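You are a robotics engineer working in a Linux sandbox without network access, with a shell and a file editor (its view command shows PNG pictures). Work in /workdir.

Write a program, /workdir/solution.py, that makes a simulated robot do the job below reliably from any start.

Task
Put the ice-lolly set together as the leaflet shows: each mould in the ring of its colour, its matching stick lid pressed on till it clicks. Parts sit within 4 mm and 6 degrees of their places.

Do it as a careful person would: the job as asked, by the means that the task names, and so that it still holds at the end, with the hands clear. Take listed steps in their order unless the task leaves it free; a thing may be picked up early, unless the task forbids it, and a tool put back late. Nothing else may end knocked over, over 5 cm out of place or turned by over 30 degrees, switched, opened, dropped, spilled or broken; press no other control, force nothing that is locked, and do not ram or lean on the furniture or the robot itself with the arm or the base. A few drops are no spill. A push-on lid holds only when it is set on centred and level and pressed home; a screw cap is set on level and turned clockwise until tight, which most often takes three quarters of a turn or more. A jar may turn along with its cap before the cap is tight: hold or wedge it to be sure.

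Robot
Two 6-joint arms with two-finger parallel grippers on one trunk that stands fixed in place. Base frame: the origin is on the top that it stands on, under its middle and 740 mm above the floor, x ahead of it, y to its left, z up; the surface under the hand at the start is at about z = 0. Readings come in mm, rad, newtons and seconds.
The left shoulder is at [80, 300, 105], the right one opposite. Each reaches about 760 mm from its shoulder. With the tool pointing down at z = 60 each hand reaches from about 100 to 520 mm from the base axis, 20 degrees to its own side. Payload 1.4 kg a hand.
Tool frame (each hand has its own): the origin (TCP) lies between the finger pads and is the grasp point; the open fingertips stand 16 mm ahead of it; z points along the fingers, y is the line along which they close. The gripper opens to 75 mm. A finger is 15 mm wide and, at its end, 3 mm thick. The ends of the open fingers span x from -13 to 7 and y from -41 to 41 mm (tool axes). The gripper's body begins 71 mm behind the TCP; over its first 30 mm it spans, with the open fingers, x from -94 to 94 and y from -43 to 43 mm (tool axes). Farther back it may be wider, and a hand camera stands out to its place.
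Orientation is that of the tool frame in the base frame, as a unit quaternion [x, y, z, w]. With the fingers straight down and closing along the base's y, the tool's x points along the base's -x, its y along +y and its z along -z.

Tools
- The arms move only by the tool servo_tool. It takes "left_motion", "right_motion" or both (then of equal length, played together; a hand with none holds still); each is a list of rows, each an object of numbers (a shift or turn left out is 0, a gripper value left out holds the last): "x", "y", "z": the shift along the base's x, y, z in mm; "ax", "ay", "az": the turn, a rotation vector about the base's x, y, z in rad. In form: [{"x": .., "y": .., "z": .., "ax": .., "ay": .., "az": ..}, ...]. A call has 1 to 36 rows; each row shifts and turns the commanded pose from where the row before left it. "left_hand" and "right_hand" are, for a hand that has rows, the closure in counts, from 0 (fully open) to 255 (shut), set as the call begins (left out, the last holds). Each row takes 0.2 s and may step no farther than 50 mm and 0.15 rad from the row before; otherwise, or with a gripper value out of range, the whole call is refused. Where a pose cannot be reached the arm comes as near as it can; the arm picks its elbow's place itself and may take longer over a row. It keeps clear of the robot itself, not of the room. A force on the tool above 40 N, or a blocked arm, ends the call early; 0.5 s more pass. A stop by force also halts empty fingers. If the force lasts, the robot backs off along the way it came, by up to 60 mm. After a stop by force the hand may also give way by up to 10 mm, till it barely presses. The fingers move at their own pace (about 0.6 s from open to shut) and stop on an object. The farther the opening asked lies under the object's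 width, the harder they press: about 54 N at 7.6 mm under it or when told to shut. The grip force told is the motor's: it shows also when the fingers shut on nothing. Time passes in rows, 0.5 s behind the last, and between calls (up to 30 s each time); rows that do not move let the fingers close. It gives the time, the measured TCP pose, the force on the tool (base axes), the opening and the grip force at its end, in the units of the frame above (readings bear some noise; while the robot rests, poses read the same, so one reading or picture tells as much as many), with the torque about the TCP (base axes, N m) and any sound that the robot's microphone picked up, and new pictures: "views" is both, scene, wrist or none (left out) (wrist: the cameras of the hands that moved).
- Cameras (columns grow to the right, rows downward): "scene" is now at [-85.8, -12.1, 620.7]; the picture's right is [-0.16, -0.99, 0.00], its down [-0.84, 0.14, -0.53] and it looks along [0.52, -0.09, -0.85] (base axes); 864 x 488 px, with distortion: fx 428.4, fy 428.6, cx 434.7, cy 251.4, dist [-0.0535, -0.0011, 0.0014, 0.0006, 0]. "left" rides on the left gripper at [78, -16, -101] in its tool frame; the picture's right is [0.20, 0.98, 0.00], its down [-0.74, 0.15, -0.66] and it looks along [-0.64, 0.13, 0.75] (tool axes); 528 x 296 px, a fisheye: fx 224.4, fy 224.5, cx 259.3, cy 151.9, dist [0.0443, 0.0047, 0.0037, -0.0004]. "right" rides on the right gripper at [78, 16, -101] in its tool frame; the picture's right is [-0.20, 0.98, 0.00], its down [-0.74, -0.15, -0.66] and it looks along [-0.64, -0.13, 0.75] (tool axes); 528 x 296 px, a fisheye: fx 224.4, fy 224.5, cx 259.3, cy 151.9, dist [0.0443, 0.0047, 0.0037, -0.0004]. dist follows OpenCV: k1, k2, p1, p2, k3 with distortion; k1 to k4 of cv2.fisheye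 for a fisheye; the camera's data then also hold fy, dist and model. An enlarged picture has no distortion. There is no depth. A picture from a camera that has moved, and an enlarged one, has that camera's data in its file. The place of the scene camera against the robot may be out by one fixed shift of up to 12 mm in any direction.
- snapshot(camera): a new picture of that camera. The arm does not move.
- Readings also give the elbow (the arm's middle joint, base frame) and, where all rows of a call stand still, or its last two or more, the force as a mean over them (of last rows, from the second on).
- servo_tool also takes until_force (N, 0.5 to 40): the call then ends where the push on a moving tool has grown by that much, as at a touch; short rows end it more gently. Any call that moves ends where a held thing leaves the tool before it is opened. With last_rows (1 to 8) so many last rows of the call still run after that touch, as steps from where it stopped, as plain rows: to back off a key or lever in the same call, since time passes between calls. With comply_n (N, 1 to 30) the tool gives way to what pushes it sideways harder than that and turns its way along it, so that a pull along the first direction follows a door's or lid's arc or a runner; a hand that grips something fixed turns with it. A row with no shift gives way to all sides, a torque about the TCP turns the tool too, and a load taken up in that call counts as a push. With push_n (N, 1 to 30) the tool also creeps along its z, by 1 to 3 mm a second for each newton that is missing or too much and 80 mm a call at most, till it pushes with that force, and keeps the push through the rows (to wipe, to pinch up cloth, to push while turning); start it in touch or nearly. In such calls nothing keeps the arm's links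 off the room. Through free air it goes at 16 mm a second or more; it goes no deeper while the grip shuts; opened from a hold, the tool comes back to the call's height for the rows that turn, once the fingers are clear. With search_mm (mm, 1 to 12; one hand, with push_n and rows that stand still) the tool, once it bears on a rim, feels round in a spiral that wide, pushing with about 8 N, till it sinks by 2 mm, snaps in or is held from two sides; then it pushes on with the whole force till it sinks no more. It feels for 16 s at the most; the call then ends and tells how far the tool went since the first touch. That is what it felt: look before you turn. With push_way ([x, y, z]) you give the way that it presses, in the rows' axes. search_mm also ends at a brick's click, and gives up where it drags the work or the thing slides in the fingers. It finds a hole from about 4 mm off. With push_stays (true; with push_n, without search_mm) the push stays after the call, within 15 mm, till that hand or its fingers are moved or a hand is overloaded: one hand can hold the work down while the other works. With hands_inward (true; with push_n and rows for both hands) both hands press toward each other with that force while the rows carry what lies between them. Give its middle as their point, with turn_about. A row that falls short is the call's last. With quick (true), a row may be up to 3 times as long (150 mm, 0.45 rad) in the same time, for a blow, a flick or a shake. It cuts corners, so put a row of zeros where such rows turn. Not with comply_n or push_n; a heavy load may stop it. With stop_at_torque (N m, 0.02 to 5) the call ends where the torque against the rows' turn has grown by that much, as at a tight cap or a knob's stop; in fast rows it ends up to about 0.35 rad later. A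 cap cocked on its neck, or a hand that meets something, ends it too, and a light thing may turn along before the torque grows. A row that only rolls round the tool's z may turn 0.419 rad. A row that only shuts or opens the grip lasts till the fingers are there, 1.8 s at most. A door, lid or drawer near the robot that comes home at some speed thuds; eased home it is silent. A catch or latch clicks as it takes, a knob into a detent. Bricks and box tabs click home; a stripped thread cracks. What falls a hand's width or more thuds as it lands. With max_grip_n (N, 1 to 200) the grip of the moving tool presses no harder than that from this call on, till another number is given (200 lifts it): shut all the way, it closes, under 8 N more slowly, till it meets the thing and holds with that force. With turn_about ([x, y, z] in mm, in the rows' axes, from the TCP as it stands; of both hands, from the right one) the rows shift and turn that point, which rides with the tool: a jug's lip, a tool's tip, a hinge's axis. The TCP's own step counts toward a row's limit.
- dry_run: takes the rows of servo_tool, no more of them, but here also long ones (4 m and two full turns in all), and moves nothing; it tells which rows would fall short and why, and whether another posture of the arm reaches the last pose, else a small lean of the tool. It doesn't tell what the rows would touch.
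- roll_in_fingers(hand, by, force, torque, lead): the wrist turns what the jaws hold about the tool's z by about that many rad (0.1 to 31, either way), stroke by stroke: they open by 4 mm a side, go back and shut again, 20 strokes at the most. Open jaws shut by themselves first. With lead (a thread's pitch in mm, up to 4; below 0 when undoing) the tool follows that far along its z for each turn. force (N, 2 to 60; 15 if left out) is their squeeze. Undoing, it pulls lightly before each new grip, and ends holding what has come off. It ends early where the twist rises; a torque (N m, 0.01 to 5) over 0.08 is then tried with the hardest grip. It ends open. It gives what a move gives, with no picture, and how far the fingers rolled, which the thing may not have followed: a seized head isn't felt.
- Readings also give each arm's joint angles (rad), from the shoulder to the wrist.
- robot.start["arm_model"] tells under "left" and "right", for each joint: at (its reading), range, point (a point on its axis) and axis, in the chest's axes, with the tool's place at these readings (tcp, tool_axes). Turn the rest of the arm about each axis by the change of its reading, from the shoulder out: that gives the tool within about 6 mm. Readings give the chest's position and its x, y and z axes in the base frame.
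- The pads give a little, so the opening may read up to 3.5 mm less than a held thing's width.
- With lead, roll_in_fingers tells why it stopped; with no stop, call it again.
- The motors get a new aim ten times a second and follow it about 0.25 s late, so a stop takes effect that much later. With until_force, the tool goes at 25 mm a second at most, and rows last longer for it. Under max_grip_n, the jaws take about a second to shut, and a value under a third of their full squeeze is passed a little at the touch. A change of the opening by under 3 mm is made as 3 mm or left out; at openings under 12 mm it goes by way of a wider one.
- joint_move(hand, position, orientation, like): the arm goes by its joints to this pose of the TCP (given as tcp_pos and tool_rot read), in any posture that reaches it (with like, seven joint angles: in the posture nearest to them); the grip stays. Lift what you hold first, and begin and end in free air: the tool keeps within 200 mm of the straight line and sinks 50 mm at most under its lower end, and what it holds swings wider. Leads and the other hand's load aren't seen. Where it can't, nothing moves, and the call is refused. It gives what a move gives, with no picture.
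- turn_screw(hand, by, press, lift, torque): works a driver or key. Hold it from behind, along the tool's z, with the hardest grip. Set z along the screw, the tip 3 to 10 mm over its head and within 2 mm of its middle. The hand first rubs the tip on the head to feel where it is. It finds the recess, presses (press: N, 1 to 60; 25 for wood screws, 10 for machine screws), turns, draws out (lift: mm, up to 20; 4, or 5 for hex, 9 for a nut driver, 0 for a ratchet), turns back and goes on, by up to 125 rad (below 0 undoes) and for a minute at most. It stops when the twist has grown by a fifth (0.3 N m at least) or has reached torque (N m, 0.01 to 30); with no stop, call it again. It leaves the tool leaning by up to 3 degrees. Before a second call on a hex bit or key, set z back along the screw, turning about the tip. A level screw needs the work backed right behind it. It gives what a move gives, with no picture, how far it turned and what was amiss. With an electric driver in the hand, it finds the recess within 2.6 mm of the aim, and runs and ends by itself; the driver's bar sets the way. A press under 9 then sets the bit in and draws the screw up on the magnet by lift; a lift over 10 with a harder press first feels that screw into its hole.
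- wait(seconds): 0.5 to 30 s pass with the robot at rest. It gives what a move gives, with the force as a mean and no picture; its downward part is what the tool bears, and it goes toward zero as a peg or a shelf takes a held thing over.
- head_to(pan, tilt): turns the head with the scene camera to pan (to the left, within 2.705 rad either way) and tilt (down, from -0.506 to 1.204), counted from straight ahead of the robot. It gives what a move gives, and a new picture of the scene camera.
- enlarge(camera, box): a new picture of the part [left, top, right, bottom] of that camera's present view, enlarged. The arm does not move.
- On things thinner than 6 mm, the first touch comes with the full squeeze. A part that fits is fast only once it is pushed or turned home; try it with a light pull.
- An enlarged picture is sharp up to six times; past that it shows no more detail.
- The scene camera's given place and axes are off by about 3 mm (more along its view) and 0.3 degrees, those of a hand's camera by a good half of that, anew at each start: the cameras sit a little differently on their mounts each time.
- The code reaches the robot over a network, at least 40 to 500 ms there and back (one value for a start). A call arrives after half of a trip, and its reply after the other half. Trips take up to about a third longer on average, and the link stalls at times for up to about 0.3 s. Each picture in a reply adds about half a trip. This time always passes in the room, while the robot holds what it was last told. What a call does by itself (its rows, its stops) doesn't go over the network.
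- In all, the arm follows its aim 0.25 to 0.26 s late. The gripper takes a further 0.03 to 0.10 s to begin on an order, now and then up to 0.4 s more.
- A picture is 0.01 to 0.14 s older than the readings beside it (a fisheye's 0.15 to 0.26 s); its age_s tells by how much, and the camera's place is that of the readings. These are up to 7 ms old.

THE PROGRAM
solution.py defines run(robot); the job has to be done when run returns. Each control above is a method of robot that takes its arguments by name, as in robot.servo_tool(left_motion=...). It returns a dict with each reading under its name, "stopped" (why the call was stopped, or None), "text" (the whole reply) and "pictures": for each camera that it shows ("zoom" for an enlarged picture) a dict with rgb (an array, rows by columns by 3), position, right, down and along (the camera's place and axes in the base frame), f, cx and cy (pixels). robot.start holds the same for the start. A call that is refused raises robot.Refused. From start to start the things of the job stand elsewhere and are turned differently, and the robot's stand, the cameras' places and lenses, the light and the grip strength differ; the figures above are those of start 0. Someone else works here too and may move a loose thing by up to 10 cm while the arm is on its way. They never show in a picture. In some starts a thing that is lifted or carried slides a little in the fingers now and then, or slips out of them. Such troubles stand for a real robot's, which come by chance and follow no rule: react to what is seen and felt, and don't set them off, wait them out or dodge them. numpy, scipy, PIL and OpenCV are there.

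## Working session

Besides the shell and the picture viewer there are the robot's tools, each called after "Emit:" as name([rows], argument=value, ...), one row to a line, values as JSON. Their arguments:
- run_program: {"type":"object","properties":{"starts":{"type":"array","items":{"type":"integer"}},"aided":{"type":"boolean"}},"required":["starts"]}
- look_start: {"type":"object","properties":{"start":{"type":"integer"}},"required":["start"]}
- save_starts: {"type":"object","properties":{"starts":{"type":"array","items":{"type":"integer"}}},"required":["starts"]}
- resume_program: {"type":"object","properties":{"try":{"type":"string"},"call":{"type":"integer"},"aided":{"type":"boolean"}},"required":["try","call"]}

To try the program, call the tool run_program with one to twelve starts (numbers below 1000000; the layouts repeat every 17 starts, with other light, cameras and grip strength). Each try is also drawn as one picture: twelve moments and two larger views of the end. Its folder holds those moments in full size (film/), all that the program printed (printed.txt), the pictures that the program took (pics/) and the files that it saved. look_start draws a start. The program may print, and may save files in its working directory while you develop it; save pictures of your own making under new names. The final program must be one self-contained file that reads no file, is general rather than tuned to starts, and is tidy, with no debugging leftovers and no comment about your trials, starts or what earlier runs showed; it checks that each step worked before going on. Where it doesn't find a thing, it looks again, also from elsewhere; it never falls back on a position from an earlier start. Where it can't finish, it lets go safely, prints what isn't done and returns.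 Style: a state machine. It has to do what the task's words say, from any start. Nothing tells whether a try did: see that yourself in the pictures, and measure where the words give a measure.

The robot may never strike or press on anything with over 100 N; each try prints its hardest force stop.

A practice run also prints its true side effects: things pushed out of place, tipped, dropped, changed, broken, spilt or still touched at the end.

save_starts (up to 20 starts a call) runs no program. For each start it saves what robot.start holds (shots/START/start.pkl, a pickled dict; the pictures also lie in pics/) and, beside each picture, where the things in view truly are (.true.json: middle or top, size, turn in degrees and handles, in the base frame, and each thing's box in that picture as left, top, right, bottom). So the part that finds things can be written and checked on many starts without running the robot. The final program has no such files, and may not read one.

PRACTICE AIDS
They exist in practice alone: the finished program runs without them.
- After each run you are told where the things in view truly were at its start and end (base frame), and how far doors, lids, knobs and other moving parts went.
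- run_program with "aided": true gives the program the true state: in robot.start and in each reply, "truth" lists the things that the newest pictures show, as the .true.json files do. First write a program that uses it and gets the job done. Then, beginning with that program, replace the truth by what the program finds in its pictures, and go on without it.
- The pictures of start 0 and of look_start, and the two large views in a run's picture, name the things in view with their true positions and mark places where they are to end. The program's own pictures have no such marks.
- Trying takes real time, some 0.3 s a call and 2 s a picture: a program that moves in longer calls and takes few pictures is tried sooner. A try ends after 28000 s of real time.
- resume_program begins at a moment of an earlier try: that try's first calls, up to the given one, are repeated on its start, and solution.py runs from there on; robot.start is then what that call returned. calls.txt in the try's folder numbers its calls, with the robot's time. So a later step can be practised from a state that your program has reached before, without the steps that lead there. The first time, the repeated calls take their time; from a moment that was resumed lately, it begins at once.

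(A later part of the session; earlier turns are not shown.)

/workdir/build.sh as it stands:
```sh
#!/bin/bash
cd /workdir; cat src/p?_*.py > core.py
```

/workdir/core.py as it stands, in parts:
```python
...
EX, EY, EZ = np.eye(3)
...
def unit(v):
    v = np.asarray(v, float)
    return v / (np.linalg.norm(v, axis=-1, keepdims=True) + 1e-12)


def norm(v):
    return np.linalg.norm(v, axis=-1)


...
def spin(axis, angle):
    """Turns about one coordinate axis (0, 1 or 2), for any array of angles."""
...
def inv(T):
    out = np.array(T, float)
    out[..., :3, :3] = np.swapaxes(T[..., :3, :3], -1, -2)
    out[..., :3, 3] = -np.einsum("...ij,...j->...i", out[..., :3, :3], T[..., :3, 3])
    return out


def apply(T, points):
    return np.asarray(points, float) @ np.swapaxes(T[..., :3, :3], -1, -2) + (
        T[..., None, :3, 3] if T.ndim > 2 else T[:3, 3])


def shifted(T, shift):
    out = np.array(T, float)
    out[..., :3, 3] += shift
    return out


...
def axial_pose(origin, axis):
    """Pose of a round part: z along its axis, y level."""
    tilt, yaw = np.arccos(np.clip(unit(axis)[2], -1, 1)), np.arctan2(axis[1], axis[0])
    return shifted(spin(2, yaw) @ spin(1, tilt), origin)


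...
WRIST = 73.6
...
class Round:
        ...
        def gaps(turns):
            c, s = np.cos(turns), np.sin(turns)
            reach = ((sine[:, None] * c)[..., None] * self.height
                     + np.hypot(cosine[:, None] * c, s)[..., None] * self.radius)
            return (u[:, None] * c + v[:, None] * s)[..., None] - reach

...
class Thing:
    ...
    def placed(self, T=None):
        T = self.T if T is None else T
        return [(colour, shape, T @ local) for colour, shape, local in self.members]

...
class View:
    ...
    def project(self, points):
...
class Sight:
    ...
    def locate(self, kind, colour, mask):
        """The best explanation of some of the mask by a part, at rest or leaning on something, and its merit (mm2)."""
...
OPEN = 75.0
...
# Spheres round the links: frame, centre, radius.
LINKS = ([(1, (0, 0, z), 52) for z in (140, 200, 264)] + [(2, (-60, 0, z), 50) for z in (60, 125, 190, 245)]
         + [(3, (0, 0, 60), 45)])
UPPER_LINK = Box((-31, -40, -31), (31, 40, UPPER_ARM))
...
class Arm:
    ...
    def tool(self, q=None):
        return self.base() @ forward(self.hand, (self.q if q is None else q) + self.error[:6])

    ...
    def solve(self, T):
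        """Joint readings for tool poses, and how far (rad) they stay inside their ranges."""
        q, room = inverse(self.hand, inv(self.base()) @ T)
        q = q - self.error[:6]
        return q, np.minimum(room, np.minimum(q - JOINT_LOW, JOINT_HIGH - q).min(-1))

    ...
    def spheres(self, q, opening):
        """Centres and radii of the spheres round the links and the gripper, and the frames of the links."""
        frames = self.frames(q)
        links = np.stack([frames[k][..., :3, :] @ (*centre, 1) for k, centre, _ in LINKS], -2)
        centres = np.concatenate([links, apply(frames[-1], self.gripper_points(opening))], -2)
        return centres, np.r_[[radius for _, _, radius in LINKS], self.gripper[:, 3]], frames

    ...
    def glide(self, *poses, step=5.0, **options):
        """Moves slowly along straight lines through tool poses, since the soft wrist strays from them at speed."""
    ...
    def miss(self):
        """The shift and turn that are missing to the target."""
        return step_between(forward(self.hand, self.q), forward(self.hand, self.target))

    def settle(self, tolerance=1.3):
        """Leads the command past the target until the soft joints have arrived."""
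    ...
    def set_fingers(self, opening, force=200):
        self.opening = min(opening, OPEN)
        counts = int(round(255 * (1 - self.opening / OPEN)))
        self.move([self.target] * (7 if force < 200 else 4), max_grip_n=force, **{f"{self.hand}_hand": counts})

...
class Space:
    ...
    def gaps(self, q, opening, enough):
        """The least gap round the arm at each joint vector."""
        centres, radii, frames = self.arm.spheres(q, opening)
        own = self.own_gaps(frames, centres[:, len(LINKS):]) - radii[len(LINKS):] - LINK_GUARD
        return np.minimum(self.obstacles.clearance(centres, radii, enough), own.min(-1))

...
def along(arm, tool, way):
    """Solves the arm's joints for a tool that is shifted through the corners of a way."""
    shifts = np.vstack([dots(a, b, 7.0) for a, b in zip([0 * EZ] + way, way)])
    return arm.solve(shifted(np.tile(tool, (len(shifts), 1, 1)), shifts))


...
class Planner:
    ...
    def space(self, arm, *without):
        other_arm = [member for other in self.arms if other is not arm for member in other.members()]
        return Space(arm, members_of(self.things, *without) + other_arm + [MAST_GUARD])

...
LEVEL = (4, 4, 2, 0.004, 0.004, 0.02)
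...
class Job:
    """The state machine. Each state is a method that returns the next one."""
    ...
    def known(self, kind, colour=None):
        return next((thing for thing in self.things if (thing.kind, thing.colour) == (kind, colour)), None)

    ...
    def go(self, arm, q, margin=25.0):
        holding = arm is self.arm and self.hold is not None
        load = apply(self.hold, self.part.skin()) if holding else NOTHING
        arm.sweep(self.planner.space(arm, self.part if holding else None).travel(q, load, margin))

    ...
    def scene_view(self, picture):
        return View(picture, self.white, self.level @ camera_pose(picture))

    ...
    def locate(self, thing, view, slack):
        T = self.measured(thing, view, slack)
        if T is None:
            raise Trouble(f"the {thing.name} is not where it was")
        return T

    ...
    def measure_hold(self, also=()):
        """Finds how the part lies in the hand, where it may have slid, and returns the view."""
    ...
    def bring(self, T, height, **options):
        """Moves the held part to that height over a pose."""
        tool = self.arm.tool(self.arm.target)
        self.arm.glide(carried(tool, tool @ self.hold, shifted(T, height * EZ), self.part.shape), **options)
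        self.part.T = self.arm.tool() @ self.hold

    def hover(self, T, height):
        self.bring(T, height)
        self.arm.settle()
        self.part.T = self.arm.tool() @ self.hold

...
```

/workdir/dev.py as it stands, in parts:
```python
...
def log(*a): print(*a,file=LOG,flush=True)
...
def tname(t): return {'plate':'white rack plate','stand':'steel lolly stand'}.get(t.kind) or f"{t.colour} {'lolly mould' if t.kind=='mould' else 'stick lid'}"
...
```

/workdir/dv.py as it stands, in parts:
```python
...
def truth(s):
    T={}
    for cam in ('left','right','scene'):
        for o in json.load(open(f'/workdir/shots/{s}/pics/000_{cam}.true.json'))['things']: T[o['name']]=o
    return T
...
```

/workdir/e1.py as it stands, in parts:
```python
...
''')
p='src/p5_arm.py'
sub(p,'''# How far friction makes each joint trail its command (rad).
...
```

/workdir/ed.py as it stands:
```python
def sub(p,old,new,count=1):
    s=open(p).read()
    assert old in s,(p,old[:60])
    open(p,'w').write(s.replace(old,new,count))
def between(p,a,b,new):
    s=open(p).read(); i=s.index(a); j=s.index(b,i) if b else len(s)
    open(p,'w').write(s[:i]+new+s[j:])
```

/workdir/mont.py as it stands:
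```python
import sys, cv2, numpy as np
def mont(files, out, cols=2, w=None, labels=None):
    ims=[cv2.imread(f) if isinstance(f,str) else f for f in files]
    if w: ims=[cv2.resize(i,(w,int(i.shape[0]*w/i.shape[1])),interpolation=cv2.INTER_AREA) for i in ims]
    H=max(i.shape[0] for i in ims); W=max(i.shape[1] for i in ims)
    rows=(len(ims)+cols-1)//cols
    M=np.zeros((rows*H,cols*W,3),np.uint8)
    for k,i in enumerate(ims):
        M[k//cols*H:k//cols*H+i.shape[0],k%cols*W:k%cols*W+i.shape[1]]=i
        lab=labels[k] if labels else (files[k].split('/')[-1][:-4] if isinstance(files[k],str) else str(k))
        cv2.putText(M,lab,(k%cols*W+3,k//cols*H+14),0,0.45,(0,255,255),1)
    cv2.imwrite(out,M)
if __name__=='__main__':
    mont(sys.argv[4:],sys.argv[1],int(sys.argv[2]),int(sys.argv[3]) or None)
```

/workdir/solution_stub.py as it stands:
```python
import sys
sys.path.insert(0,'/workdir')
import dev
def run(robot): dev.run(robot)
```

```bash
cd /workdir && cat > solution.py <<'E'
import sys; sys.path.insert(0,'/workdir')
import dev
from core import *
def probe(self):
    a=self.arms[1]; self.arm=a; x,y,_=self.known('table').T[:3,3]
    a.set_fingers(0)
    for p,d in [((230,y,z),-EY) for z in (110,200,310,400)]+[((400,y,z),-EY) for z in (130,310)]+[((x,-450,z),EX) for z in (130,300)]:
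        best=None
        for down,roll in product((0,.3,.6,-.3),np.arange(8)*np.pi/4):
            T=axial_pose(np.array(p)-85*d,unit(d-down*EZ))@spin(2,roll); qs,room=along(a,T,[90*d])
            g=self.planner.space(a).gaps(qs[:8],0.,20.).min()
            if room.min()>0.05 and g>=15 and (best is None or room.min()-abs(down)>best[0]): best=(room.min()-abs(down),T)
        if not best: print(p,'none'); continue
        T=best[1]; self.go(a,a.solve(T)[0]); a.settle()
        try: a.glide(shifted(T,80*d),until_force=6); s='free'
        except Trouble as e: s='stop'
        tip=apply(a.tool(),16*EZ); print(np.round(p),s,np.round((np.array(p)-tip)@d,1),np.round(a.force,0))
        a.glide(T)
Job.probe=probe
def run(robot): dev.run(robot,'023_start14/state_38_choose.pkl','probe')
E
```

```text
(no output)
```

Emit:
resume_program(try="023_start14", call=38, aided=true)

```text
start 14: the program ran to its end; ended at 229 s after 42 calls; force stops 2, the hardest at 65 N; side effects: none; picture: runs/025_start14/film.png
truly, at the start (base frame, mm): steel lolly stand middle [270.0, -52.0, 34.0], turned -87.0 degrees; white rack plate middle [222.0, -385.0, 25.0], turned 99.0 degrees; green lolly mould middle [469.0, 308.0, 51.0], turned -39.0 degrees; purple lolly mould middle [458.0, 386.0, 51.0], turned -33.0 degrees; orange lolly mould middle [476.0, 109.0, 43.0], turned -160.0 degrees; yellow lolly mould middle [217.0, 326.0, 51.0], turned -152.0 degrees; red lolly mould middle [218.0, 243.0, 51.0], turned -179.0 degrees; blue lolly mould middle [427.0, 241.0, 51.0], turned -12.0 degrees; blue stick lid middle [450.0, 40.0, 24.0], turned 53.0 degrees; yellow stick lid middle [476.0, -578.0, 24.0], turned 148.0 degrees; red stick lid middle [369.0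, -540.0, 24.0], turned -107.0 degrees; orange stick lid middle [444.0, -160.0, 24.0], turned -161.0 degrees; green stick lid middle [372.0, -335.0, 56.0], turned -90.0 degrees; purple stick lid middle [372.0, -415.0, 56.0], turned -90.0 degrees; left mould board middle [325.0, 275.0, 22.0], turned -90.0 degrees; right mould board middle [325.0, -335.0, 32.0], turned -90.0 degrees
truly, at the end (base frame, mm): steel lolly stand middle [270.0, -52.0, 34.0], turned -87.0 degrees; white rack plate middle [222.0, -385.0, 25.0], turned 99.0 degrees; green lolly mould middle [469.0, 308.0, 51.0], turned -39.0 degrees; purple lolly mould middle [458.0, 386.0, 51.0], turned -33.0 degrees; orange lolly mould middle [476.0, 109.0, 43.0], turned -160.0 degrees; yellow lolly mould middle [217.0, 326.0, 51.0], turned -152.0 degrees; red lolly mould middle [218.0, 243.0, 51.0], turned -179.0 degrees; blue lolly mould middle [427.0, 241.0, 51.0], turned -12.0 degrees; blue stick lid middle [450.0, 40.0, 24.0], turned 53.0 degrees; yellow stick lid middle [476.0, -578.0, 24.0], turned 148.0 degrees; red stick lid middle [369.0, -540.0, 24.0], turned -107.0 degrees; orange stick lid middle [444.0, -160.0, 24.0], turned -161.0 degrees; green stick lid middle [372.0, -335.0, 56.0], turned -90.0 degrees; purple stick lid middle [372.0, -415.0, 56.0], turned -90.0 degrees; right mould board middle [325.0, -335.0, 32.0], turned -90.0 degrees
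[ 230. -639.  110.] free -9.5 [ 0. -1. -0.]
[ 230. -639.  200.] free -10.5 [-1.  1. -0.]
[ 230. -639.  310.] stop -10.3 [ 1.  2. -1.]
[ 230. -639.  400.] stop -8.9 [0. 2. 0.]
[ 400. -639.  130.] free -9.6 [-1. -0. -0.]
[ 400. -639.  310.] free -9.7 [ 0. -0.  1.]
[ 745. -450.  130.] stop -7.5 [-6.  2.  2.]
[ 745. -450.  300.] stop -7.5 [-10.   2.   1.]
calls 80 undone 13 carries 0 troubles 0 real 38s cpu 1s
```

```bash
cd /workdir && cp solution_stub.py solution.py; grep -E "\*\*" runs/025_start14/log.txt | cut -c1-420 | head -12
```

```text
   #51 t148.9 r glide 18 {'until_force': 6} off [ 0.4  0.6 -1.2] 0.4d F [0.6, 2.2, -1.2] gap 0.0 ** stopped in row 18 (right hand): the force on the tool changed by as much as was asked; the commanded pose now lies on the row's line, as far along as the tool got ["stopped in row 18 (right hand): the force on the tool changed by as much as was asked; the commanded pose now lies on the row's line, as far along as the t
   #56 t161.5 r glide 18 {'until_force': 6} off [-1.4  2.  -1.8] 1.1d F [0.2, 2.4, 0.2] gap 0.0 ** stopped in row 18 (right hand): the force on the tool changed by as much as was asked; the commanded pose now lies on the row's line, as far along as the tool got ["stopped in row 18 (right hand): the force on the tool changed by as much as was asked; the commanded pose now lies on the row's line, as far along as the to
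   #74 t211.5 r glide 18 {'until_force': 6} off [-3.5  1.1  1.4] 0.8d F [-6.0, 1.9, 2.5] gap 0.0 ** stopped in row 18 (right hand): the force on the tool passed its limit at 65 N (the readings are from after the stop); the commanded pose is now the measured one ['stops so far: 1, the hardest at 65 N', 'stopped in row 18 (right hand): the force on the tool passed its limit at 65 N (the readings are from after the stop
   #75 t215.7 r glide 18  off [-1.4 -0.5 -2.5] 0.2d F [1.8, -0.1, -0.1] gap 0.0 ** None ['stops so far: 1, the hardest at 65 N']
   #76 t218.8 r sweep 12  off [-1.4 -0.3 -2.9] 0.9d F [-0.3, -0.3, -1.3] gap 0.0 ** None ['stops so far: 1, the hardest at 65 N']
   #77 t219.7 r settle 2  off [-0.7 -1.2  0.6] 0.3d F [-0.1, 0.4, -0.5] gap 0.0 ** None ['stops so far: 1, the hardest at 65 N']
   #78 t220.7 r settle 2  off [-0.3  0.1  1.1] 0.3d F [-0.3, 0.0, -0.1] gap 0.0 ** None ['stops so far: 1, the hardest at 65 N']
   #79 t224.9 r glide 18 {'until_force': 6} off [-3.5 -0.2  5.3] 0.3d F [-10.5, 1.7, 1.0] gap 0.0 ** stopped in row 18 (right hand): the force on the tool passed its limit at 40 N (the readings are from after the stop); the commanded pose is now the measured one ['stops so far: 2, the hardest at 65 N', 'stopped in row 18 (right hand): the force on the tool passed its limit at 40 N (the readings are from after the sto
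   #80 t229.2 r glide 18  off [ 0.4 -0.4 -2.8] 0.2d F [2.1, -0.6, 1.2] gap 0.0 ** None ['stops so far: 2, the hardest at 65 N']
```

```bash
cd /workdir && cat > solution.py <<'E'
import sys; sys.path.insert(0,'/workdir')
import dev
from core import *
def probe(self):
    a=self.arms[0]; self.arm=a; ims=[]
    for q in ([-0.9,0.35,1.25,1.45,0,0.4],[-0.75,0.3,1.3,0.3,0.6,0.0]):
        q=np.array(q); self.go(a,q); 
        self.robot.head_to(pan=0,tilt=0.6)
        p=self.robot.snapshot(camera='scene')['pictures']['scene']; v=self.scene_view(p)
        im=cv2.resize(np.ascontiguousarray(p['rgb'][:,:,::-1]),None,fx=1.3,fy=1.3,interpolation=cv2.INTER_CUBIC); im=np.uint8(255*(im/255)**0.6)
        c,r,_=a.spheres(a.q[None],OPEN)
        for k,(cc,rr) in enumerate(zip(c[0],r)):
            z=norm(cc-v.T[:3,3]); e=axial_pose(cc,cc-v.T[:3,3]); t=np.linspace(0,6.3,40)
            if rr>14: cv2.polylines(im,[np.int32((v.project(apply(e,rr*np.c_[np.cos(t),np.sin(t),0*t]))+.5)*1.3)],True,(0,0,255),1)
        ims.append(im)
    cv2.imwrite('/workdir/v/arm.png',np.vstack(ims))
Job.probe=probe
def run(robot): dev.run(robot,'023_start14/state_38_choose.pkl','probe')
E
```

```text
(no output)
```

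Emit:
resume_program(try="023_start14", call=38)

```text
start 14: the program ran to its end; ended at 124 s after 6 calls; force stops 0; side effects: none; picture: runs/026_start14/film.png
truly, at the start (base frame, mm): steel lolly stand middle [270.0, -52.0, 34.0], turned -87.0 degrees; white rack plate middle [222.0, -385.0, 25.0], turned 99.0 degrees; green lolly mould middle [469.0, 308.0, 51.0], turned -39.0 degrees; purple lolly mould middle [458.0, 386.0, 51.0], turned -33.0 degrees; orange lolly mould middle [476.0, 109.0, 43.0], turned -160.0 degrees; yellow lolly mould middle [217.0, 326.0, 51.0], turned -152.0 degrees; red lolly mould middle [218.0, 243.0, 51.0], turned -179.0 degrees; blue lolly mould middle [427.0, 241.0, 51.0], turned -12.0 degrees; blue stick lid middle [450.0, 40.0, 24.0], turned 53.0 degrees; yellow stick lid middle [476.0, -578.0, 24.0], turned 148.0 degrees; red stick lid middle [369.0, -540.0, 24.0], turned -107.0 degrees; orange stick lid middle [444.0, -160.0, 24.0], turned -161.0 degrees; green stick lid middle [372.0, -335.0, 56.0], turned -90.0 degrees; purple stick lid middle [372.0, -415.0, 56.0], turned -90.0 degrees; left mould board middle [325.0, 275.0, 22.0], turned -90.0 degrees; right mould board middle [325.0, -335.0, 32.0], turned -90.0 degrees
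truly, at the end (base frame, mm): steel lolly stand middle [270.0, -52.0, 34.0], turned -87.0 degrees; white rack plate middle [222.0, -385.0, 25.0], turned 99.0 degrees; green lolly mould middle [469.0, 308.0, 51.0], turned -39.0 degrees; purple lolly mould middle [458.0, 386.0, 51.0], turned -33.0 degrees; orange lolly mould middle [476.0, 109.0, 43.0], turned -160.0 degrees; yellow lolly mould middle [217.0, 326.0, 51.0], turned -152.0 degrees; red lolly mould middle [218.0, 243.0, 51.0], turned -179.0 degrees; blue lolly mould middle [427.0, 241.0, 51.0], turned -12.0 degrees; blue stick lid middle [450.0, 40.0, 24.0], turned 53.0 degrees; yellow stick lid middle [476.0, -578.0, 24.0], turned 148.0 degrees; red stick lid middle [369.0, -540.0, 24.0], turned -107.0 degrees; orange stick lid middle [444.0, -160.0, 24.0], turned -161.0 degrees; green stick lid middle [372.0, -335.0, 56.0], turned -90.0 degrees; purple stick lid middle [372.0, -415.0, 56.0], turned -90.0 degrees; leaflet middle [624.0, -21.0, 133.0], turned -90.0 degrees; right mould board middle [325.0, -335.0, 32.0], turned -90.0 degrees
calls 44 undone 13 carries 0 troubles 0 real 8s cpu 1s
```

View /workdir/v/arm.png

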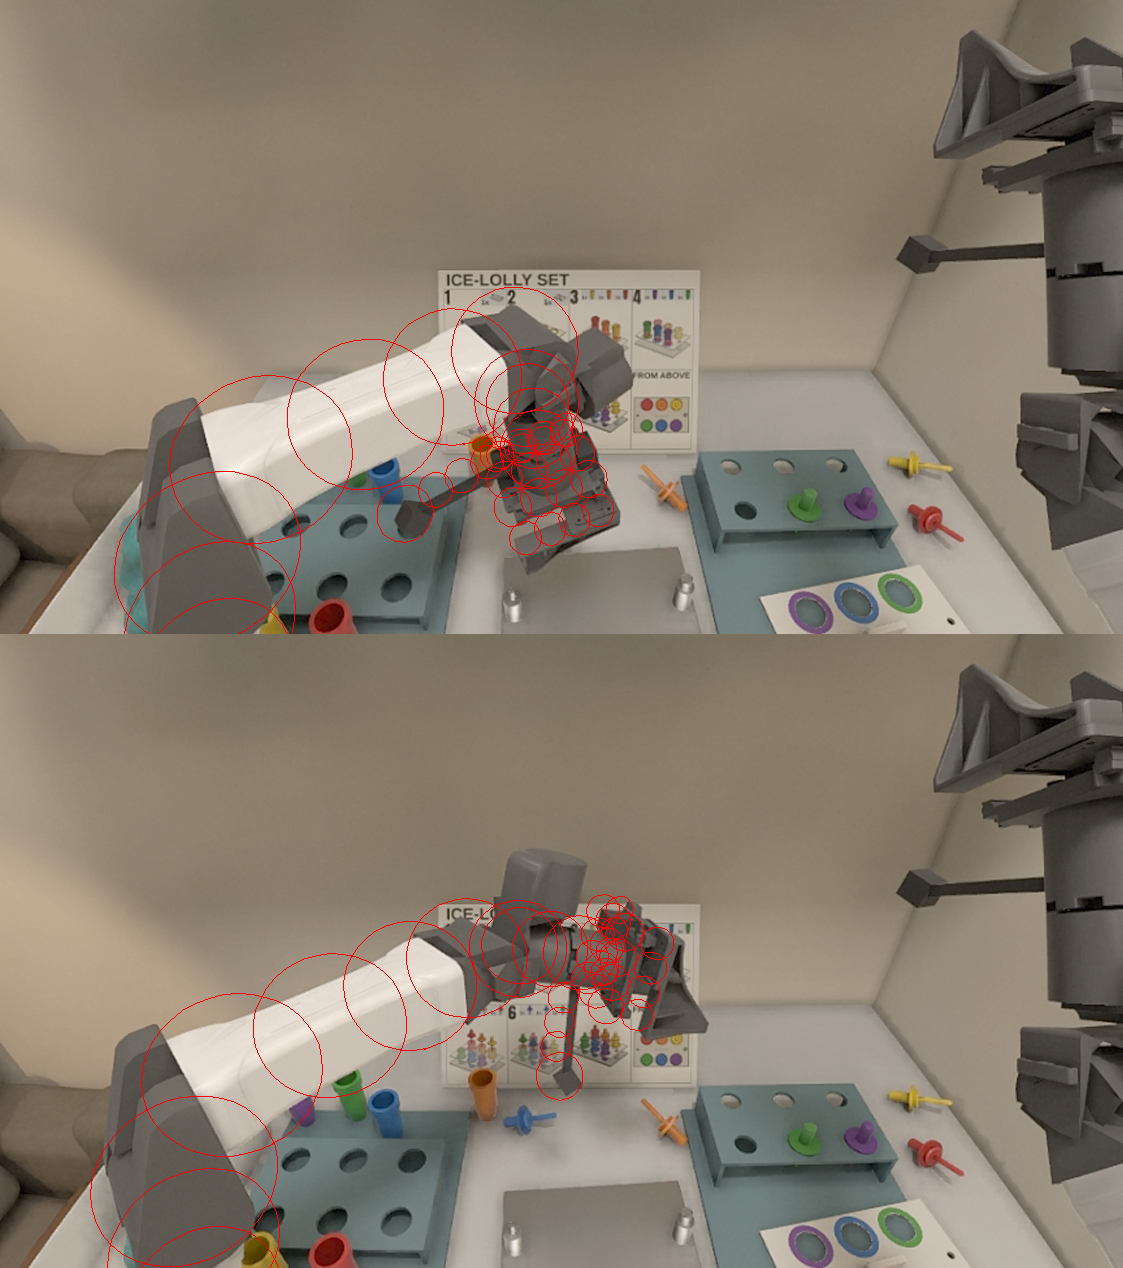

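```bash
cd /workdir && cp solution_stub.py solution.py; grep -h " verify .* mould" runs/023_start*/log.txt | cut -c1-170; grep -n -B8 -A12 "^!!" runs/023_start3/log.txt | cut -c1-200; grep -n -A32 "seat_mould blue" runs/023_start3/log.txt | cut -c1-190 | head -22
```

```text
> verify yellow mould call 94
  fit27 verify yellow mould at [ 322.1 -115.7   96.8] t0.1 moved [ 1.6 -2.  -0. ] 0.0d n=92 share=0.88 | vs truth [ 1.1 -0.6 -0.7] t0
> verify orange mould call 118
  fit34 verify orange mould at [318.9 -52.   97. ] t0.2 moved [ 1.9 -2.3  0. ] 0.1d n=76 share=0.68 | vs truth [ 3.9 -2.9 -1.5] t7
> verify red mould call 140
  fit41 verify red mould at [313.5  13.5  97. ] t0.1 moved [-0.1 -0.6 -0. ] 0.0d n=106 share=0.80 | vs truth [ 0.5  0.6 -0.5] t0
> verify purple mould call 186
  fit51 verify purple mould at [ 229.8 -120.7   96.8] t0.1 moved [ 1.2 -2.1  0. ] 0.0d n=103 share=0.60 | vs truth [ 0.7 -0.6 -0.7] t0
> verify blue mould call 207
  fit58 verify blue mould at [225.6 -56.8  96.9] t0.2 moved [ 0.4 -2.1 -0. ] 0.0d n=102 share=0.61 | vs truth [ 0.5  0.3 -0.6] t0
> verify green mould call 229
  fit65 verify green mould at [222.1   8.9  97.1] t0.1 moved [ 0.4 -0.3  0. ] 0.0d n=109 share=0.60 | vs truth [ 1.1 -0.  -0.4] t0
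> verify yellow mould call 98
  fit29 verify yellow mould at [279.3 -32.2  96.4] t0.1 moved [-1.4  2.4 -0. ] 0.0d n=87 share=0.78 | vs truth [ 1.4 -0.2 -1.1] t0
> verify orange mould call 119
  fit36 verify orange mould at [343.7 -47.1  96.5] t0.1 moved [ 0.3 -0.1 -0. ] 0.0d n=101 share=0.76 | vs truth [ 0.8 -0.  -1. ] t0
> verify red mould call 146
  fit43 verify red mould at [406.  -57.8  96.5] t0.2 moved [-0.2  1.5 -0. ] 0.1d n=94 share=0.80 | vs truth [ 1.1  0.3 -1. ] t0
> verify purple mould call 168
  fit50 verify purple mould at [298.6  55.9  96.6] t0.1 moved [ 0.2  0.3 -0. ] 0.1d n=104 share=0.64 | vs truth [ 0.6  0.  -0.9] t0
> verify blue mould call 191
  fit57 verify blue mould at [367.3  34.2  96.7] t0.1 moved [ 6.1 -9.1  0. ] 0.0d n=54 share=0.35 | vs truth [ 7.4 -6.7 -9.8] t14
> verify blue mould call 214
  fit64 verify blue mould at [362.6  45.7  96.6] t0.1 moved [1.4 2.3 0. ] 0.0d n=89 share=0.83 | vs truth [ 0.7 -0.3 -0.9] t0
> verify green mould call 238
  fit71 verify green mould at [424.   32.6  96.6] t0.1 moved [-0.   1.6 -0. ] 0.1d n=96 share=0.76 | vs truth [ 1.   0.7 -0.9] t0
86-> seat_mould yellow mould call 76
87-   #77 t211.6 l glide 5  off [ 0.3  0.3 -1.2] 0.7d F [-0.8, 1.2, -1.6] gap 41.0
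88-   #78 t212.7 l settle 2  off [ 0.4 -0.4  0.2] 0.4d F [0.4, -0.1, 0.4] gap 41.0
89-   #drift [-0.2 -0.6 -0.1]
90-  fit23 measure_hold[0] yellow mould at [281.3 -35.3 150.9] t0.3 moved [ 0.2 -0.2  0.3] 0.1d n=142 share=0.64 | vs truth [-0.9 -0.2  2.4] t1
91-  fit24 seat_mould plate at [351.6  -3.6  57. ] t0.9 moved [-0.8 -1.9  1.5] 1.1d n=431 share=0.80 | vs truth [-0.4 -1.6  1. ] t0
92-   #80 t214.8 l glide 4  off [-0.3  0.2  0.5] 0.4d F [0.6, -0.4, -0.5] gap 41.0
93-   #81 t217.9 l glide 12 {'until_force': 14} off [ 3.4 -6.9  6. ] 2.6d F [-0.3, -1.6, 1.7] gap 40.7
94:!! seat_mould Trouble('the yellow mould did not go down into its place')
95-PRINT seat_mould: the yellow mould did not go down into its place
96-> recover yellow mould call 81
97-   #82 t221.6 l glide 15  off [-0.5 -1.5  0.9] 0.6d F [-0.7, 2.3, -1.6] gap 40.7
98-> carry yellow mould call 82
99-   #83 t222.9 l sweep 3  off [ 1.2 -1.7  0.3] 0.7d F [-1.0, 1.8, -1.0] gap 40.7
100-  fit25 measure_hold[0] yellow mould at [283.1 -38.4 163.4] t11.4 moved [ 1.2 -2.1  0.5] 12.0d n=86 share=0.52 | vs truth [1.1 1.5 2.7] t11
101-> carry yellow mould call 84
102-   #85 t225.4 l sweep 6  off [ 0.7  1.5 -2.3] 1.3d F [0.6, -1.4, -0.4] gap 40.7
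103-   #drift [-0.3 -0.6  0. ]
104-  fit26 measure_hold[0] yellow mould at [281.3 -34.4 159. ] t1.5 moved [-0.2 -1.  -1. ] 0.1d n=116 share=0.64 | vs truth [ 1.3 -0.3  2.5] t2
105-> seat_mould yellow mould call 86
106-   #87 t227.6 l glide 5  off [-0.2  1.5 -3. ] 0.9d F [-0.1, -0.6, 0.0] gap 40.7
250:> seat_mould blue mould call 184
251-   #185 t422.6 l glide 5  off [-1.  -0.1 -1.7] 0.7d F [-0.3, 0.4, -1.0] gap 40.3
252-   #186 t423.7 l settle 2  off [ 0.1 -0.3 -0.4] 0.5d F [-0.1, -0.2, -1.7] gap 40.3
253-   #drift [-0.5  0.4  0.5]
254-  fit55 measure_hold[0] blue mould at [361.4  43.3 150.8] t0.5 moved [-0.   0.2  0.6] 0.2d n=103 share=0.60 | vs truth [-0.   0.2  1.3] t2
255-  fit56 seat_mould plate at [351.   -1.   56.7] t0.3 moved [-1.4  0.8  1.1] 0.3d n=371 share=0.67 | vs truth [0.  0.  0.7] t0
256-   #188 t425.8 l glide 4  off [-0.   0.9  0.3] 0.1d F [0.5, -1.2, 1.2] gap 40.3
257-   #189 t428.8 l glide 11 {'until_force': 14} off [ 0.8 -0.4  0.2] 1.0d F [-0.5, 1.7, 0.0] gap 40.3
258-> release blue mould call 189
259-   #190 t430.5 l set_fingers 4 {'max_grip_n': 200, 'left_hand': 24} off [ 1.  -0.2  0.3] 0.9d F [-0.7, 1.8, 0.0] gap 68.4
260-   #191 t433.9 l glide 13  off [ 0.6 -2.   0.1] 0.3d F [-0.1, -1.5, 0.4] gap 68.4
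261-> verify blue mould call 191
262-   #192 t440.6 l sweep 30  off [ 2.6 -0.5 -2.9] 1.1d F [-0.8, 0.5, -0.4] gap 68.4
263-  fit57 verify blue mould at [367.3  34.2  96.7] t0.1 moved [ 6.1 -9.1  0. ] 0.0d n=54 share=0.35 | vs truth [ 7.4 -6.7 -9.8] t14
264-  rests blue mould [367.4  34.3  54.2] t0
265-> check  call 193
266-> choose  call 194
267-  PLAN blue mould [367.4  34.3  54.2] t0 right w42.0 lean 30 at [ 0.  0. -7.] to SEAT t0 ways [[-5, -27, 48]] [[0, 0, 66]] [[0, 0, 66]] [[-23, -15, 48]] cpu 0.1
268-> reach blue mould call 194
269-   #195 t443.1 r set_fingers 4 {'max_grip_n': 200, 'right_hand': 24} off [-0.3 -1.3 -0.2] 0.4d F [-0.3, 0.0, 0.1] gap 67.6
270-   #196 t449.6 r sweep 29  off [ 0.4 -1.1  2.6] 0.9d F [-0.2, -1.0, 0.4] gap 67.6
271-  fit58 learn right doubt 7 miss 1.8 marks +6 q [ 0.8  0.3  1.4  0.9 -0.2 -0.6] err [-1.   0.4  0.3  3.3 -3.   3.5] [16.4 -4.1 -4.8]
```

```bash
cd /workdir && ls runs/023_start3/ | grep choose | tr '\n' ' '; python3 tq.py 023_start3 2>&1 | head -5; cat tq.py; python3 mont.py v/m.png 3 520 runs/023_start3/fit023.jpg runs/023_start3/fit025.jpg runs/023_start3/fit055.jpg runs/023_start3/fit057.jpg runs/023_start3/fit059.jpg runs/023_start14/fit034.jpg
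```

```text
state_101_choose.pkl state_122_choose.pkl state_149_choose.pkl state_171_choose.pkl state_194_choose.pkl state_217_choose.pkl state_241_choose.pkl state_262_choose.pkl state_291_choose.pkl state_322_choose.pkl state_349_choose.pkl state_375_choose.pkl state_394_choose.pkl state_40_choose.pkl state_413_choose.pkl state_439_choose.pkl state_468_choose.pkl state_65_choose.pkl Traceback (most recent call last):
  File "/workdir/tq.py", line 4, in <module>
    run=sys.argv[1]; a,b=int(sys.argv[2]),int(sys.argv[3])
                             ~~~~~~~~^^^
IndexError: list index out of range
import sys,json,glob,re; sys.path.insert(0,'/workdir')
from core import *
np.set_printoptions(precision=3,suppress=True,linewidth=220)
run=sys.argv[1]; a,b=int(sys.argv[2]),int(sys.argv[3])
nums=[int(m.group(1)) for l in open(f'runs/{run}/log.txt') if (m:=re.match(r'   #(\d+) ',l))]
for n,l in zip(nums,[json.loads(l) for l in open(f'runs/{run}/track.txt')]):
    if a<=n<=b:
        qc,q=np.array(l[4]),np.array(l[5])
        print(n,l[1],'q',q,'cmd-q',qc-q,'tcp',forward(l[0],q)[:3,3].round(1),'cmd-tcp',(forward(l[0],qc)-forward(l[0],q))[:3,3].round(1),'F',l[6],l[7])
```

View /workdir/v/m.png

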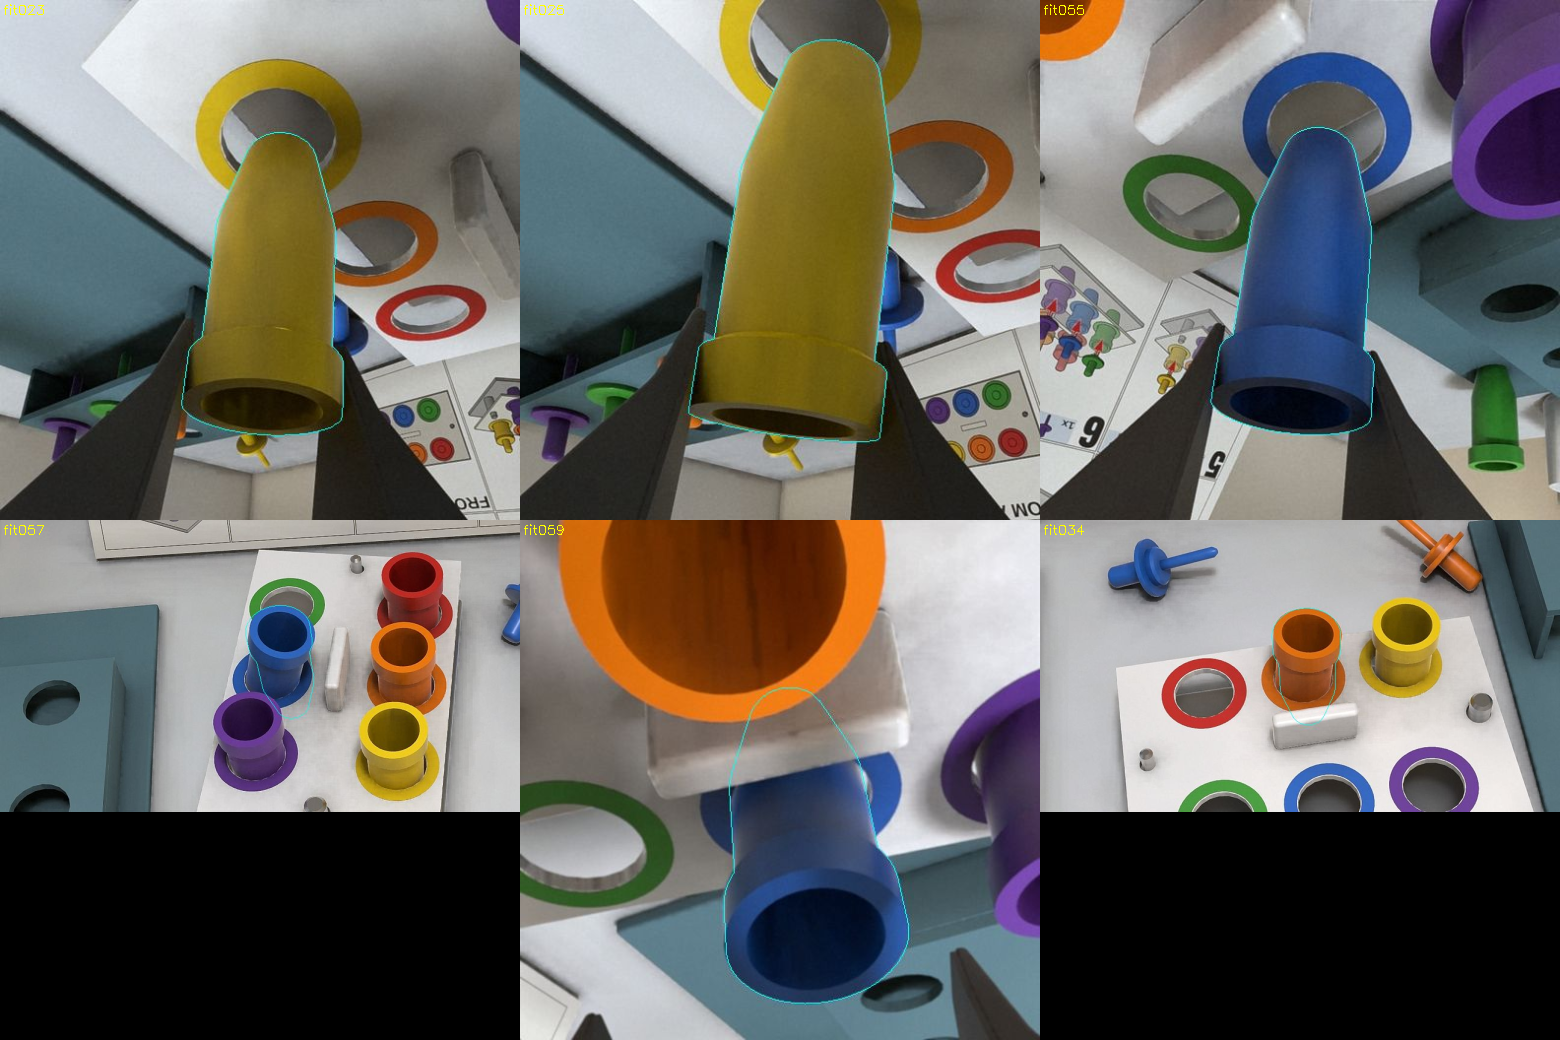

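```bash
cd /workdir && python3 - <<'E'
from ed import *
sub('src/p5_arm.py','''LINKS = ([(1, (0, 0, z), 52) for z in (140, 200, 264)] + [(2, (-60, 0, z), 50) for z in (60, 125, 190, 245)]
         + [(3, (0, 0, 60), 45)])''','''LINKS = ([(1, (0, 0, z), 52) for z in (140, 200, 264)] + [(2, (-60, 0, z), 50) for z in (15, 60, 125, 190, 245)]
         + [(3, (0, 0, 60), 45), (3, (-64, 0, WRIST), 44)])''')
E
./build.sh; cat > solution.py <<'E'
import sys; sys.path.insert(0,'/workdir')
import dev
from core import *
def seat_mould(self):
    mould, plate, arm = self.part, self.known("plate"), self.arm
    name=dev.tname(mould)
    def tr(tag): o=self.robot.truth[name]; dev.log('T',tag,o['centre'],o['tilt'],'miss',arm.miss()[:3],np.degrees(arm.miss()[3:]))
    for off in ((0,0),(0,0),(2.5,0),(-2.5,0),(0,2.5),(0,-2.5),(0,0)):
        self.hover(self.seat, 60); self.measure_hold(); self.hover(self.seat, 54)
        view = self.measure_hold([member for member in plate.placed() if member[0] == mould.colour])
        target = self.locate(plate, view, LEVEL) @ inv(plate.T) @ self.seat
        y=unit(arm.tool()[:3,1]*(1,1,0)); x=np.cross(y,EZ)
        target=shifted(target,off[0]*x+off[1]*y); dev.log('T offset',off,'x',x,'target',target[:3,3])
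        self.hover(target, 47); tr(47)
        if off==(0,0) and not hasattr(self,'did'):
            self.did=1
            for h in (38,29,20,11): self.bring(target,h,until_force=14); tr(h)
        try: self.bring(target,2,until_force=14)
        except Trouble: pass
        tr(2)
        self.bring(target,50); tr('up')
    return None
Job.seat_mould=seat_mould
def run(robot): dev.run(robot,'023_start3/state_171_choose.pkl')
E
```

```text
(no output)
```

Emit:
resume_program(try="023_start3", call=171, aided=true)

```text
start 3: the program ran to its end; ended at 556 s after 110 calls; force stops 0; side effects: lo blue is still touched; picture: runs/027_start3/film.png
truly, at the start (base frame, mm): steel lolly stand middle [351.0, -1.0, 34.0], turned 169.0 degrees; white rack plate middle [204.0, -303.0, 25.0], turned -90.0 degrees; green lolly mould middle [451.0, 339.0, 51.0], turned -43.0 degrees; purple lolly mould middle [456.0, 230.0, 51.0], turned 78.0 degrees; orange lolly mould middle [419.0, 161.0, 51.0], turned -140.0 degrees; yellow lolly mould middle [189.0, 376.0, 51.0], turned 124.0 degrees; red lolly mould middle [175.0, 234.0, 51.0], turned -69.0 degrees; blue lolly mould middle [280.0, 195.0, 51.0], turned -90.0 degrees; blue stick lid middle [445.0, -156.0, 24.0], turned 114.0 degrees; yellow stick lid middle [573.0, -418.0, 24.0], turned -109.0 degrees; red stick lid middle [404.0, -399.0, 56.0], turned -100.0 degrees; orange stick lid middle [357.0, -229.0, 56.0], turned -100.0 degrees; green stick lid middle [343.0, -308.0, 56.0], turned -100.0 degrees; purple stick lid middle [330.0, -386.0, 56.0], turned -100.0 degrees; right mould board middle [297.0, -300.0, 32.0], turned -100.0 degrees; left mould board middle [325.0, 275.0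, 22.0], turned -90.0 degrees
truly, at the end (base frame, mm): steel lolly stand middle [351.0, -1.0, 34.0], turned 169.0 degrees; white rack plate middle [352.0, -2.0, 67.0], turned 169.0 degrees; green lolly mould middle [451.0, 339.0, 51.0], turned -43.0 degrees; purple lolly mould middle [297.0, 55.0, 55.0], turned 37.0 degrees; orange lolly mould middle [343.0, -46.0, 55.0], turned -176.0 degrees; yellow lolly mould middle [280.0, -34.0, 55.0], turned -29.0 degrees; red lolly mould middle [405.0, -58.0, 55.0], turned -142.0 degrees; blue lolly mould middle [359.0, 44.0, 102.0], turned -162.0 degrees; blue stick lid middle [445.0, -156.0, 24.0], turned 114.0 degrees; yellow stick lid middle [573.0, -418.0, 24.0], turned -109.0 degrees; red stick lid middle [404.0, -399.0, 56.0], turned -100.0 degrees; orange stick lid middle [357.0, -229.0, 56.0], turned -100.0 degrees; green stick lid middle [343.0, -308.0, 56.0], turned -100.0 degrees; purple stick lid middle [330.0, -386.0, 56.0], turned -100.0 degrees; left mould board middle [325.0, 275.0, 22.0], turned -90.0 degrees; leaflet middle [626.0, -26.0, 133.0], turned -92.0 degrees
calls 281 undone 8 carries 1 troubles 1 real 106s cpu 5s
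```

```bash
cd /workdir && cp solution_stub.py solution.py; grep -E "^T|^!!" runs/027_start3/log.txt | cut -c1-160
```

```text
T offset (0, 0) x [ 0.5 -0.8  0. ] target [360.7  44.1  97.6]
T 47 [360.0, 41.0, 102.0] 2 miss [-0.3  1.2 -0.2] [0.1 0.1 0.3]
T 38 [358.0, 43.0, 93.0] 1 miss [ 0.8 -0.6 -0.3] [-0.2 -0.2  0.2]
T 29 [358.0, 44.0, 82.0] 1 miss [ 0.9 -1.1  0.5] [-0.5 -0.4  0.2]
T 20 [359.0, 43.0, 75.0] 1 miss [ 0.3 -0.6 -0.7] [-0.5 -0.3  0.2]
T 11 [359.0, 43.0, 67.0] 1 miss [ 0.4 -0.8 -1.6] [-0.4 -0.2  0.2]
T 2 [359.0, 45.0, 56.0] 2 miss [-0.1 -0.3  0.6] [-0.4 -0.3 -0.1]
T up [361.0, 43.0, 106.0] 2 miss [-1.7  0.9 -0.9] [-0.   0.2  0. ]
T offset (0, 0) x [ 0.5 -0.8  0. ] target [360.   44.   98.1]
T 47 [359.0, 43.0, 101.0] 2 miss [-0.2 -0.4  0.6] [-0.1  0.2 -0.1]
T 2 [360.0, 43.0, 55.0] 1 miss [-1.3  0.   0.6] [-0.2  0.3 -0.2]
T up [364.0, 41.0, 104.0] 2 miss [-4.   2.3 -1.3] [ 0.3  0.6 -0.2]
T offset (2.5, 0) x [ 0.5 -0.8  0. ] target [362.4  40.1  98. ]
T 47 [363.0, 38.0, 101.0] 2 miss [-0.8  0.6  0.3] [0.1 0.1 0.1]
T 2 [360.0, 43.0, 68.0] 1 miss [0. 0. 0.] [0. 0. 0.]
T up [362.0, 41.0, 103.0] 0 miss [-0.3 -0.7  1.2] [-0.5 -0.2  0. ]
T offset (-2.5, 0) x [ 0.5 -0.8  0. ] target [360.3  45.2  98.1]
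T 47 [359.0, 44.0, 102.0] 2 miss [-0.3 -0.6 -0.1] [ 0.1  0.  -0.1]
T 2 [361.0, 43.0, 56.0] 2 miss [-2.1  0.5  0.5] [ 0.1  0.1 -0.2]
T up [363.0, 41.0, 106.0] 2 miss [-2.8  2.1 -0.9] [ 0.3  0.5 -0. ]
T offset (0, 2.5) x [ 0.5 -0.8  0. ] target [363.6  44.   97.8]
T 47 [364.0, 42.0, 102.0] 2 miss [-0.6  1.4 -0.4] [0.  0.3 0.1]
T 2 [361.0, 43.0, 55.0] 1 miss [ 1.4 -0.1  1.4] [-0.3 -0.4  0.4]
T up [364.0, 42.0, 104.0] 1 miss [-1.2  0.6  0.3] [-0.   0.1  0.2]
T offset (0, -2.5) x [ 0.5 -0.8  0. ] target [360.7  43.   98. ]
T 47 [360.0, 42.0, 100.0] 2 miss [-0.5 -0.9  0.5] [ 0.1  0.1 -0.1]
T 2 [360.0, 43.0, 68.0] 1 miss [0. 0. 0.] [0. 0. 0.]
T up [360.0, 43.0, 105.0] 0 miss [-1.1 -0.4 -0.3] [-0.2 -0.2 -0.1]
T offset (0, 0) x [ 0.5 -0.8  0. ] target [361.6  43.   97.7]
T 47 [360.0, 41.0, 100.0] 1 miss [ 0.3  0.5 -0.1] [ 0.2 -0.1  0.1]
T 2 [360.0, 43.0, 68.0] 0 miss [0. 0. 0.] [0. 0. 0.]
T up [359.0, 44.0, 103.0] 1 miss [ 0.6 -0.4  1.2] [-0.3 -0.5  0.1]
```

```bash
cd /workdir && cat > solution.py <<'E'
import sys; sys.path.insert(0,'/workdir')
import dev
from core import *
def seat_mould(self):
    mould, plate, arm = self.part, self.known("plate"), self.arm
    name=dev.tname(mould)
    def tr(): o=self.robot.truth[name]; return (o['centre'],o['tilt'])
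    for h,off in product((17,23,30),((3,0),(-3,0),(0,3),(0,-3),(2,2),(-2,-2),(0,0))):
        self.hover(self.seat, 54)
        view = self.measure_hold([member for member in plate.placed() if member[0] == mould.colour])
        target = self.locate(plate, view, LEVEL) @ inv(plate.T) @ self.seat
        y=unit(arm.tool()[:3,1]*(1,1,0)); x=np.cross(y,EZ)
        t2=shifted(target,off[0]*x+off[1]*y)
        self.hover(t2, 47)
        self.bring(t2,h,until_force=14); a=tr()
        arm.set_fingers(62); b=tr()
        dev.log('T',h,off,a,b)
        self.bring(target,b[0][2]-55); arm.settle(); arm.set_fingers(0,30)
        self.bring(target,58); self.measure_hold()
    return None
Job.seat_mould=seat_mould
def run(robot): dev.run(robot,'023_start3/state_171_choose.pkl')
E
```

```text
(no output)
```

Emit:
resume_program(try="023_start3", call=171, aided=true)

```text
start 3: the program ran to its end; ended at 2081 s after 971 calls; force stops 0; side effects: none; picture: runs/028_start3/film.png
truly, at the start (base frame, mm): steel lolly stand middle [351.0, -1.0, 34.0], turned 169.0 degrees; white rack plate middle [204.0, -303.0, 25.0], turned -90.0 degrees; green lolly mould middle [451.0, 339.0, 51.0], turned -43.0 degrees; purple lolly mould middle [456.0, 230.0, 51.0], turned 78.0 degrees; orange lolly mould middle [419.0, 161.0, 51.0], turned -140.0 degrees; yellow lolly mould middle [189.0, 376.0, 51.0], turned 124.0 degrees; red lolly mould middle [175.0, 234.0, 51.0], turned -69.0 degrees; blue lolly mould middle [280.0, 195.0, 51.0], turned -90.0 degrees; blue stick lid middle [445.0, -156.0, 24.0], turned 114.0 degrees; yellow stick lid middle [573.0, -418.0, 24.0], turned -109.0 degrees; red stick lid middle [404.0, -399.0, 56.0], turned -100.0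 degrees; orange stick lid middle [357.0, -229.0, 56.0], turned -100.0 degrees; green stick lid middle [343.0, -308.0, 56.0], turned -100.0 degrees; purple stick lid middle [330.0, -386.0, 56.0], turned -100.0 degrees; right mould board middle [297.0, -300.0, 32.0], turned -100.0 degrees; left mould board middle [325.0, 275.0, 22.0], turned -90.0 degrees
truly, at the end (base frame, mm): steel lolly stand middle [351.0, -1.0, 34.0], turned 169.0 degrees; white rack plate middle [351.0, -1.0, 67.0], turned 169.0 degrees; green lolly mould middle [423.0, 31.0, 56.0], turned -24.0 degrees; purple lolly mould middle [298.0, 57.0, 55.0], turned 60.0 degrees; orange lolly mould middle [341.0, -47.0, 55.0], turned -176.0 degrees; yellow lolly mould middle [279.0, -34.0, 55.0], turned -26.0 degrees; red lolly mould middle [406.0, -58.0, 55.0], turned -146.0 degrees; blue lolly mould middle [360.0, 44.0, 55.0], turned -62.0 degrees; blue stick lid middle [360.0, 44.0, 89.0], turned -110.0 degrees; yellow stick lid middle [279.0, -34.0, 89.0], turned 156.0 degrees; red stick lid middle [406.0, -58.0, 89.0], turned -30.0 degrees; orange stick lid middle [341.0, -47.0, 89.0], turned -41.0 degrees; green stick lid middle [344.0, -307.0, 56.0], turned -86.0 degrees; purple stick lid middle [298.0, 57.0, 89.0], turned 19.0 degrees
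calls 1142 undone 2 carries 18 troubles 15 real 985s cpu 70s
```

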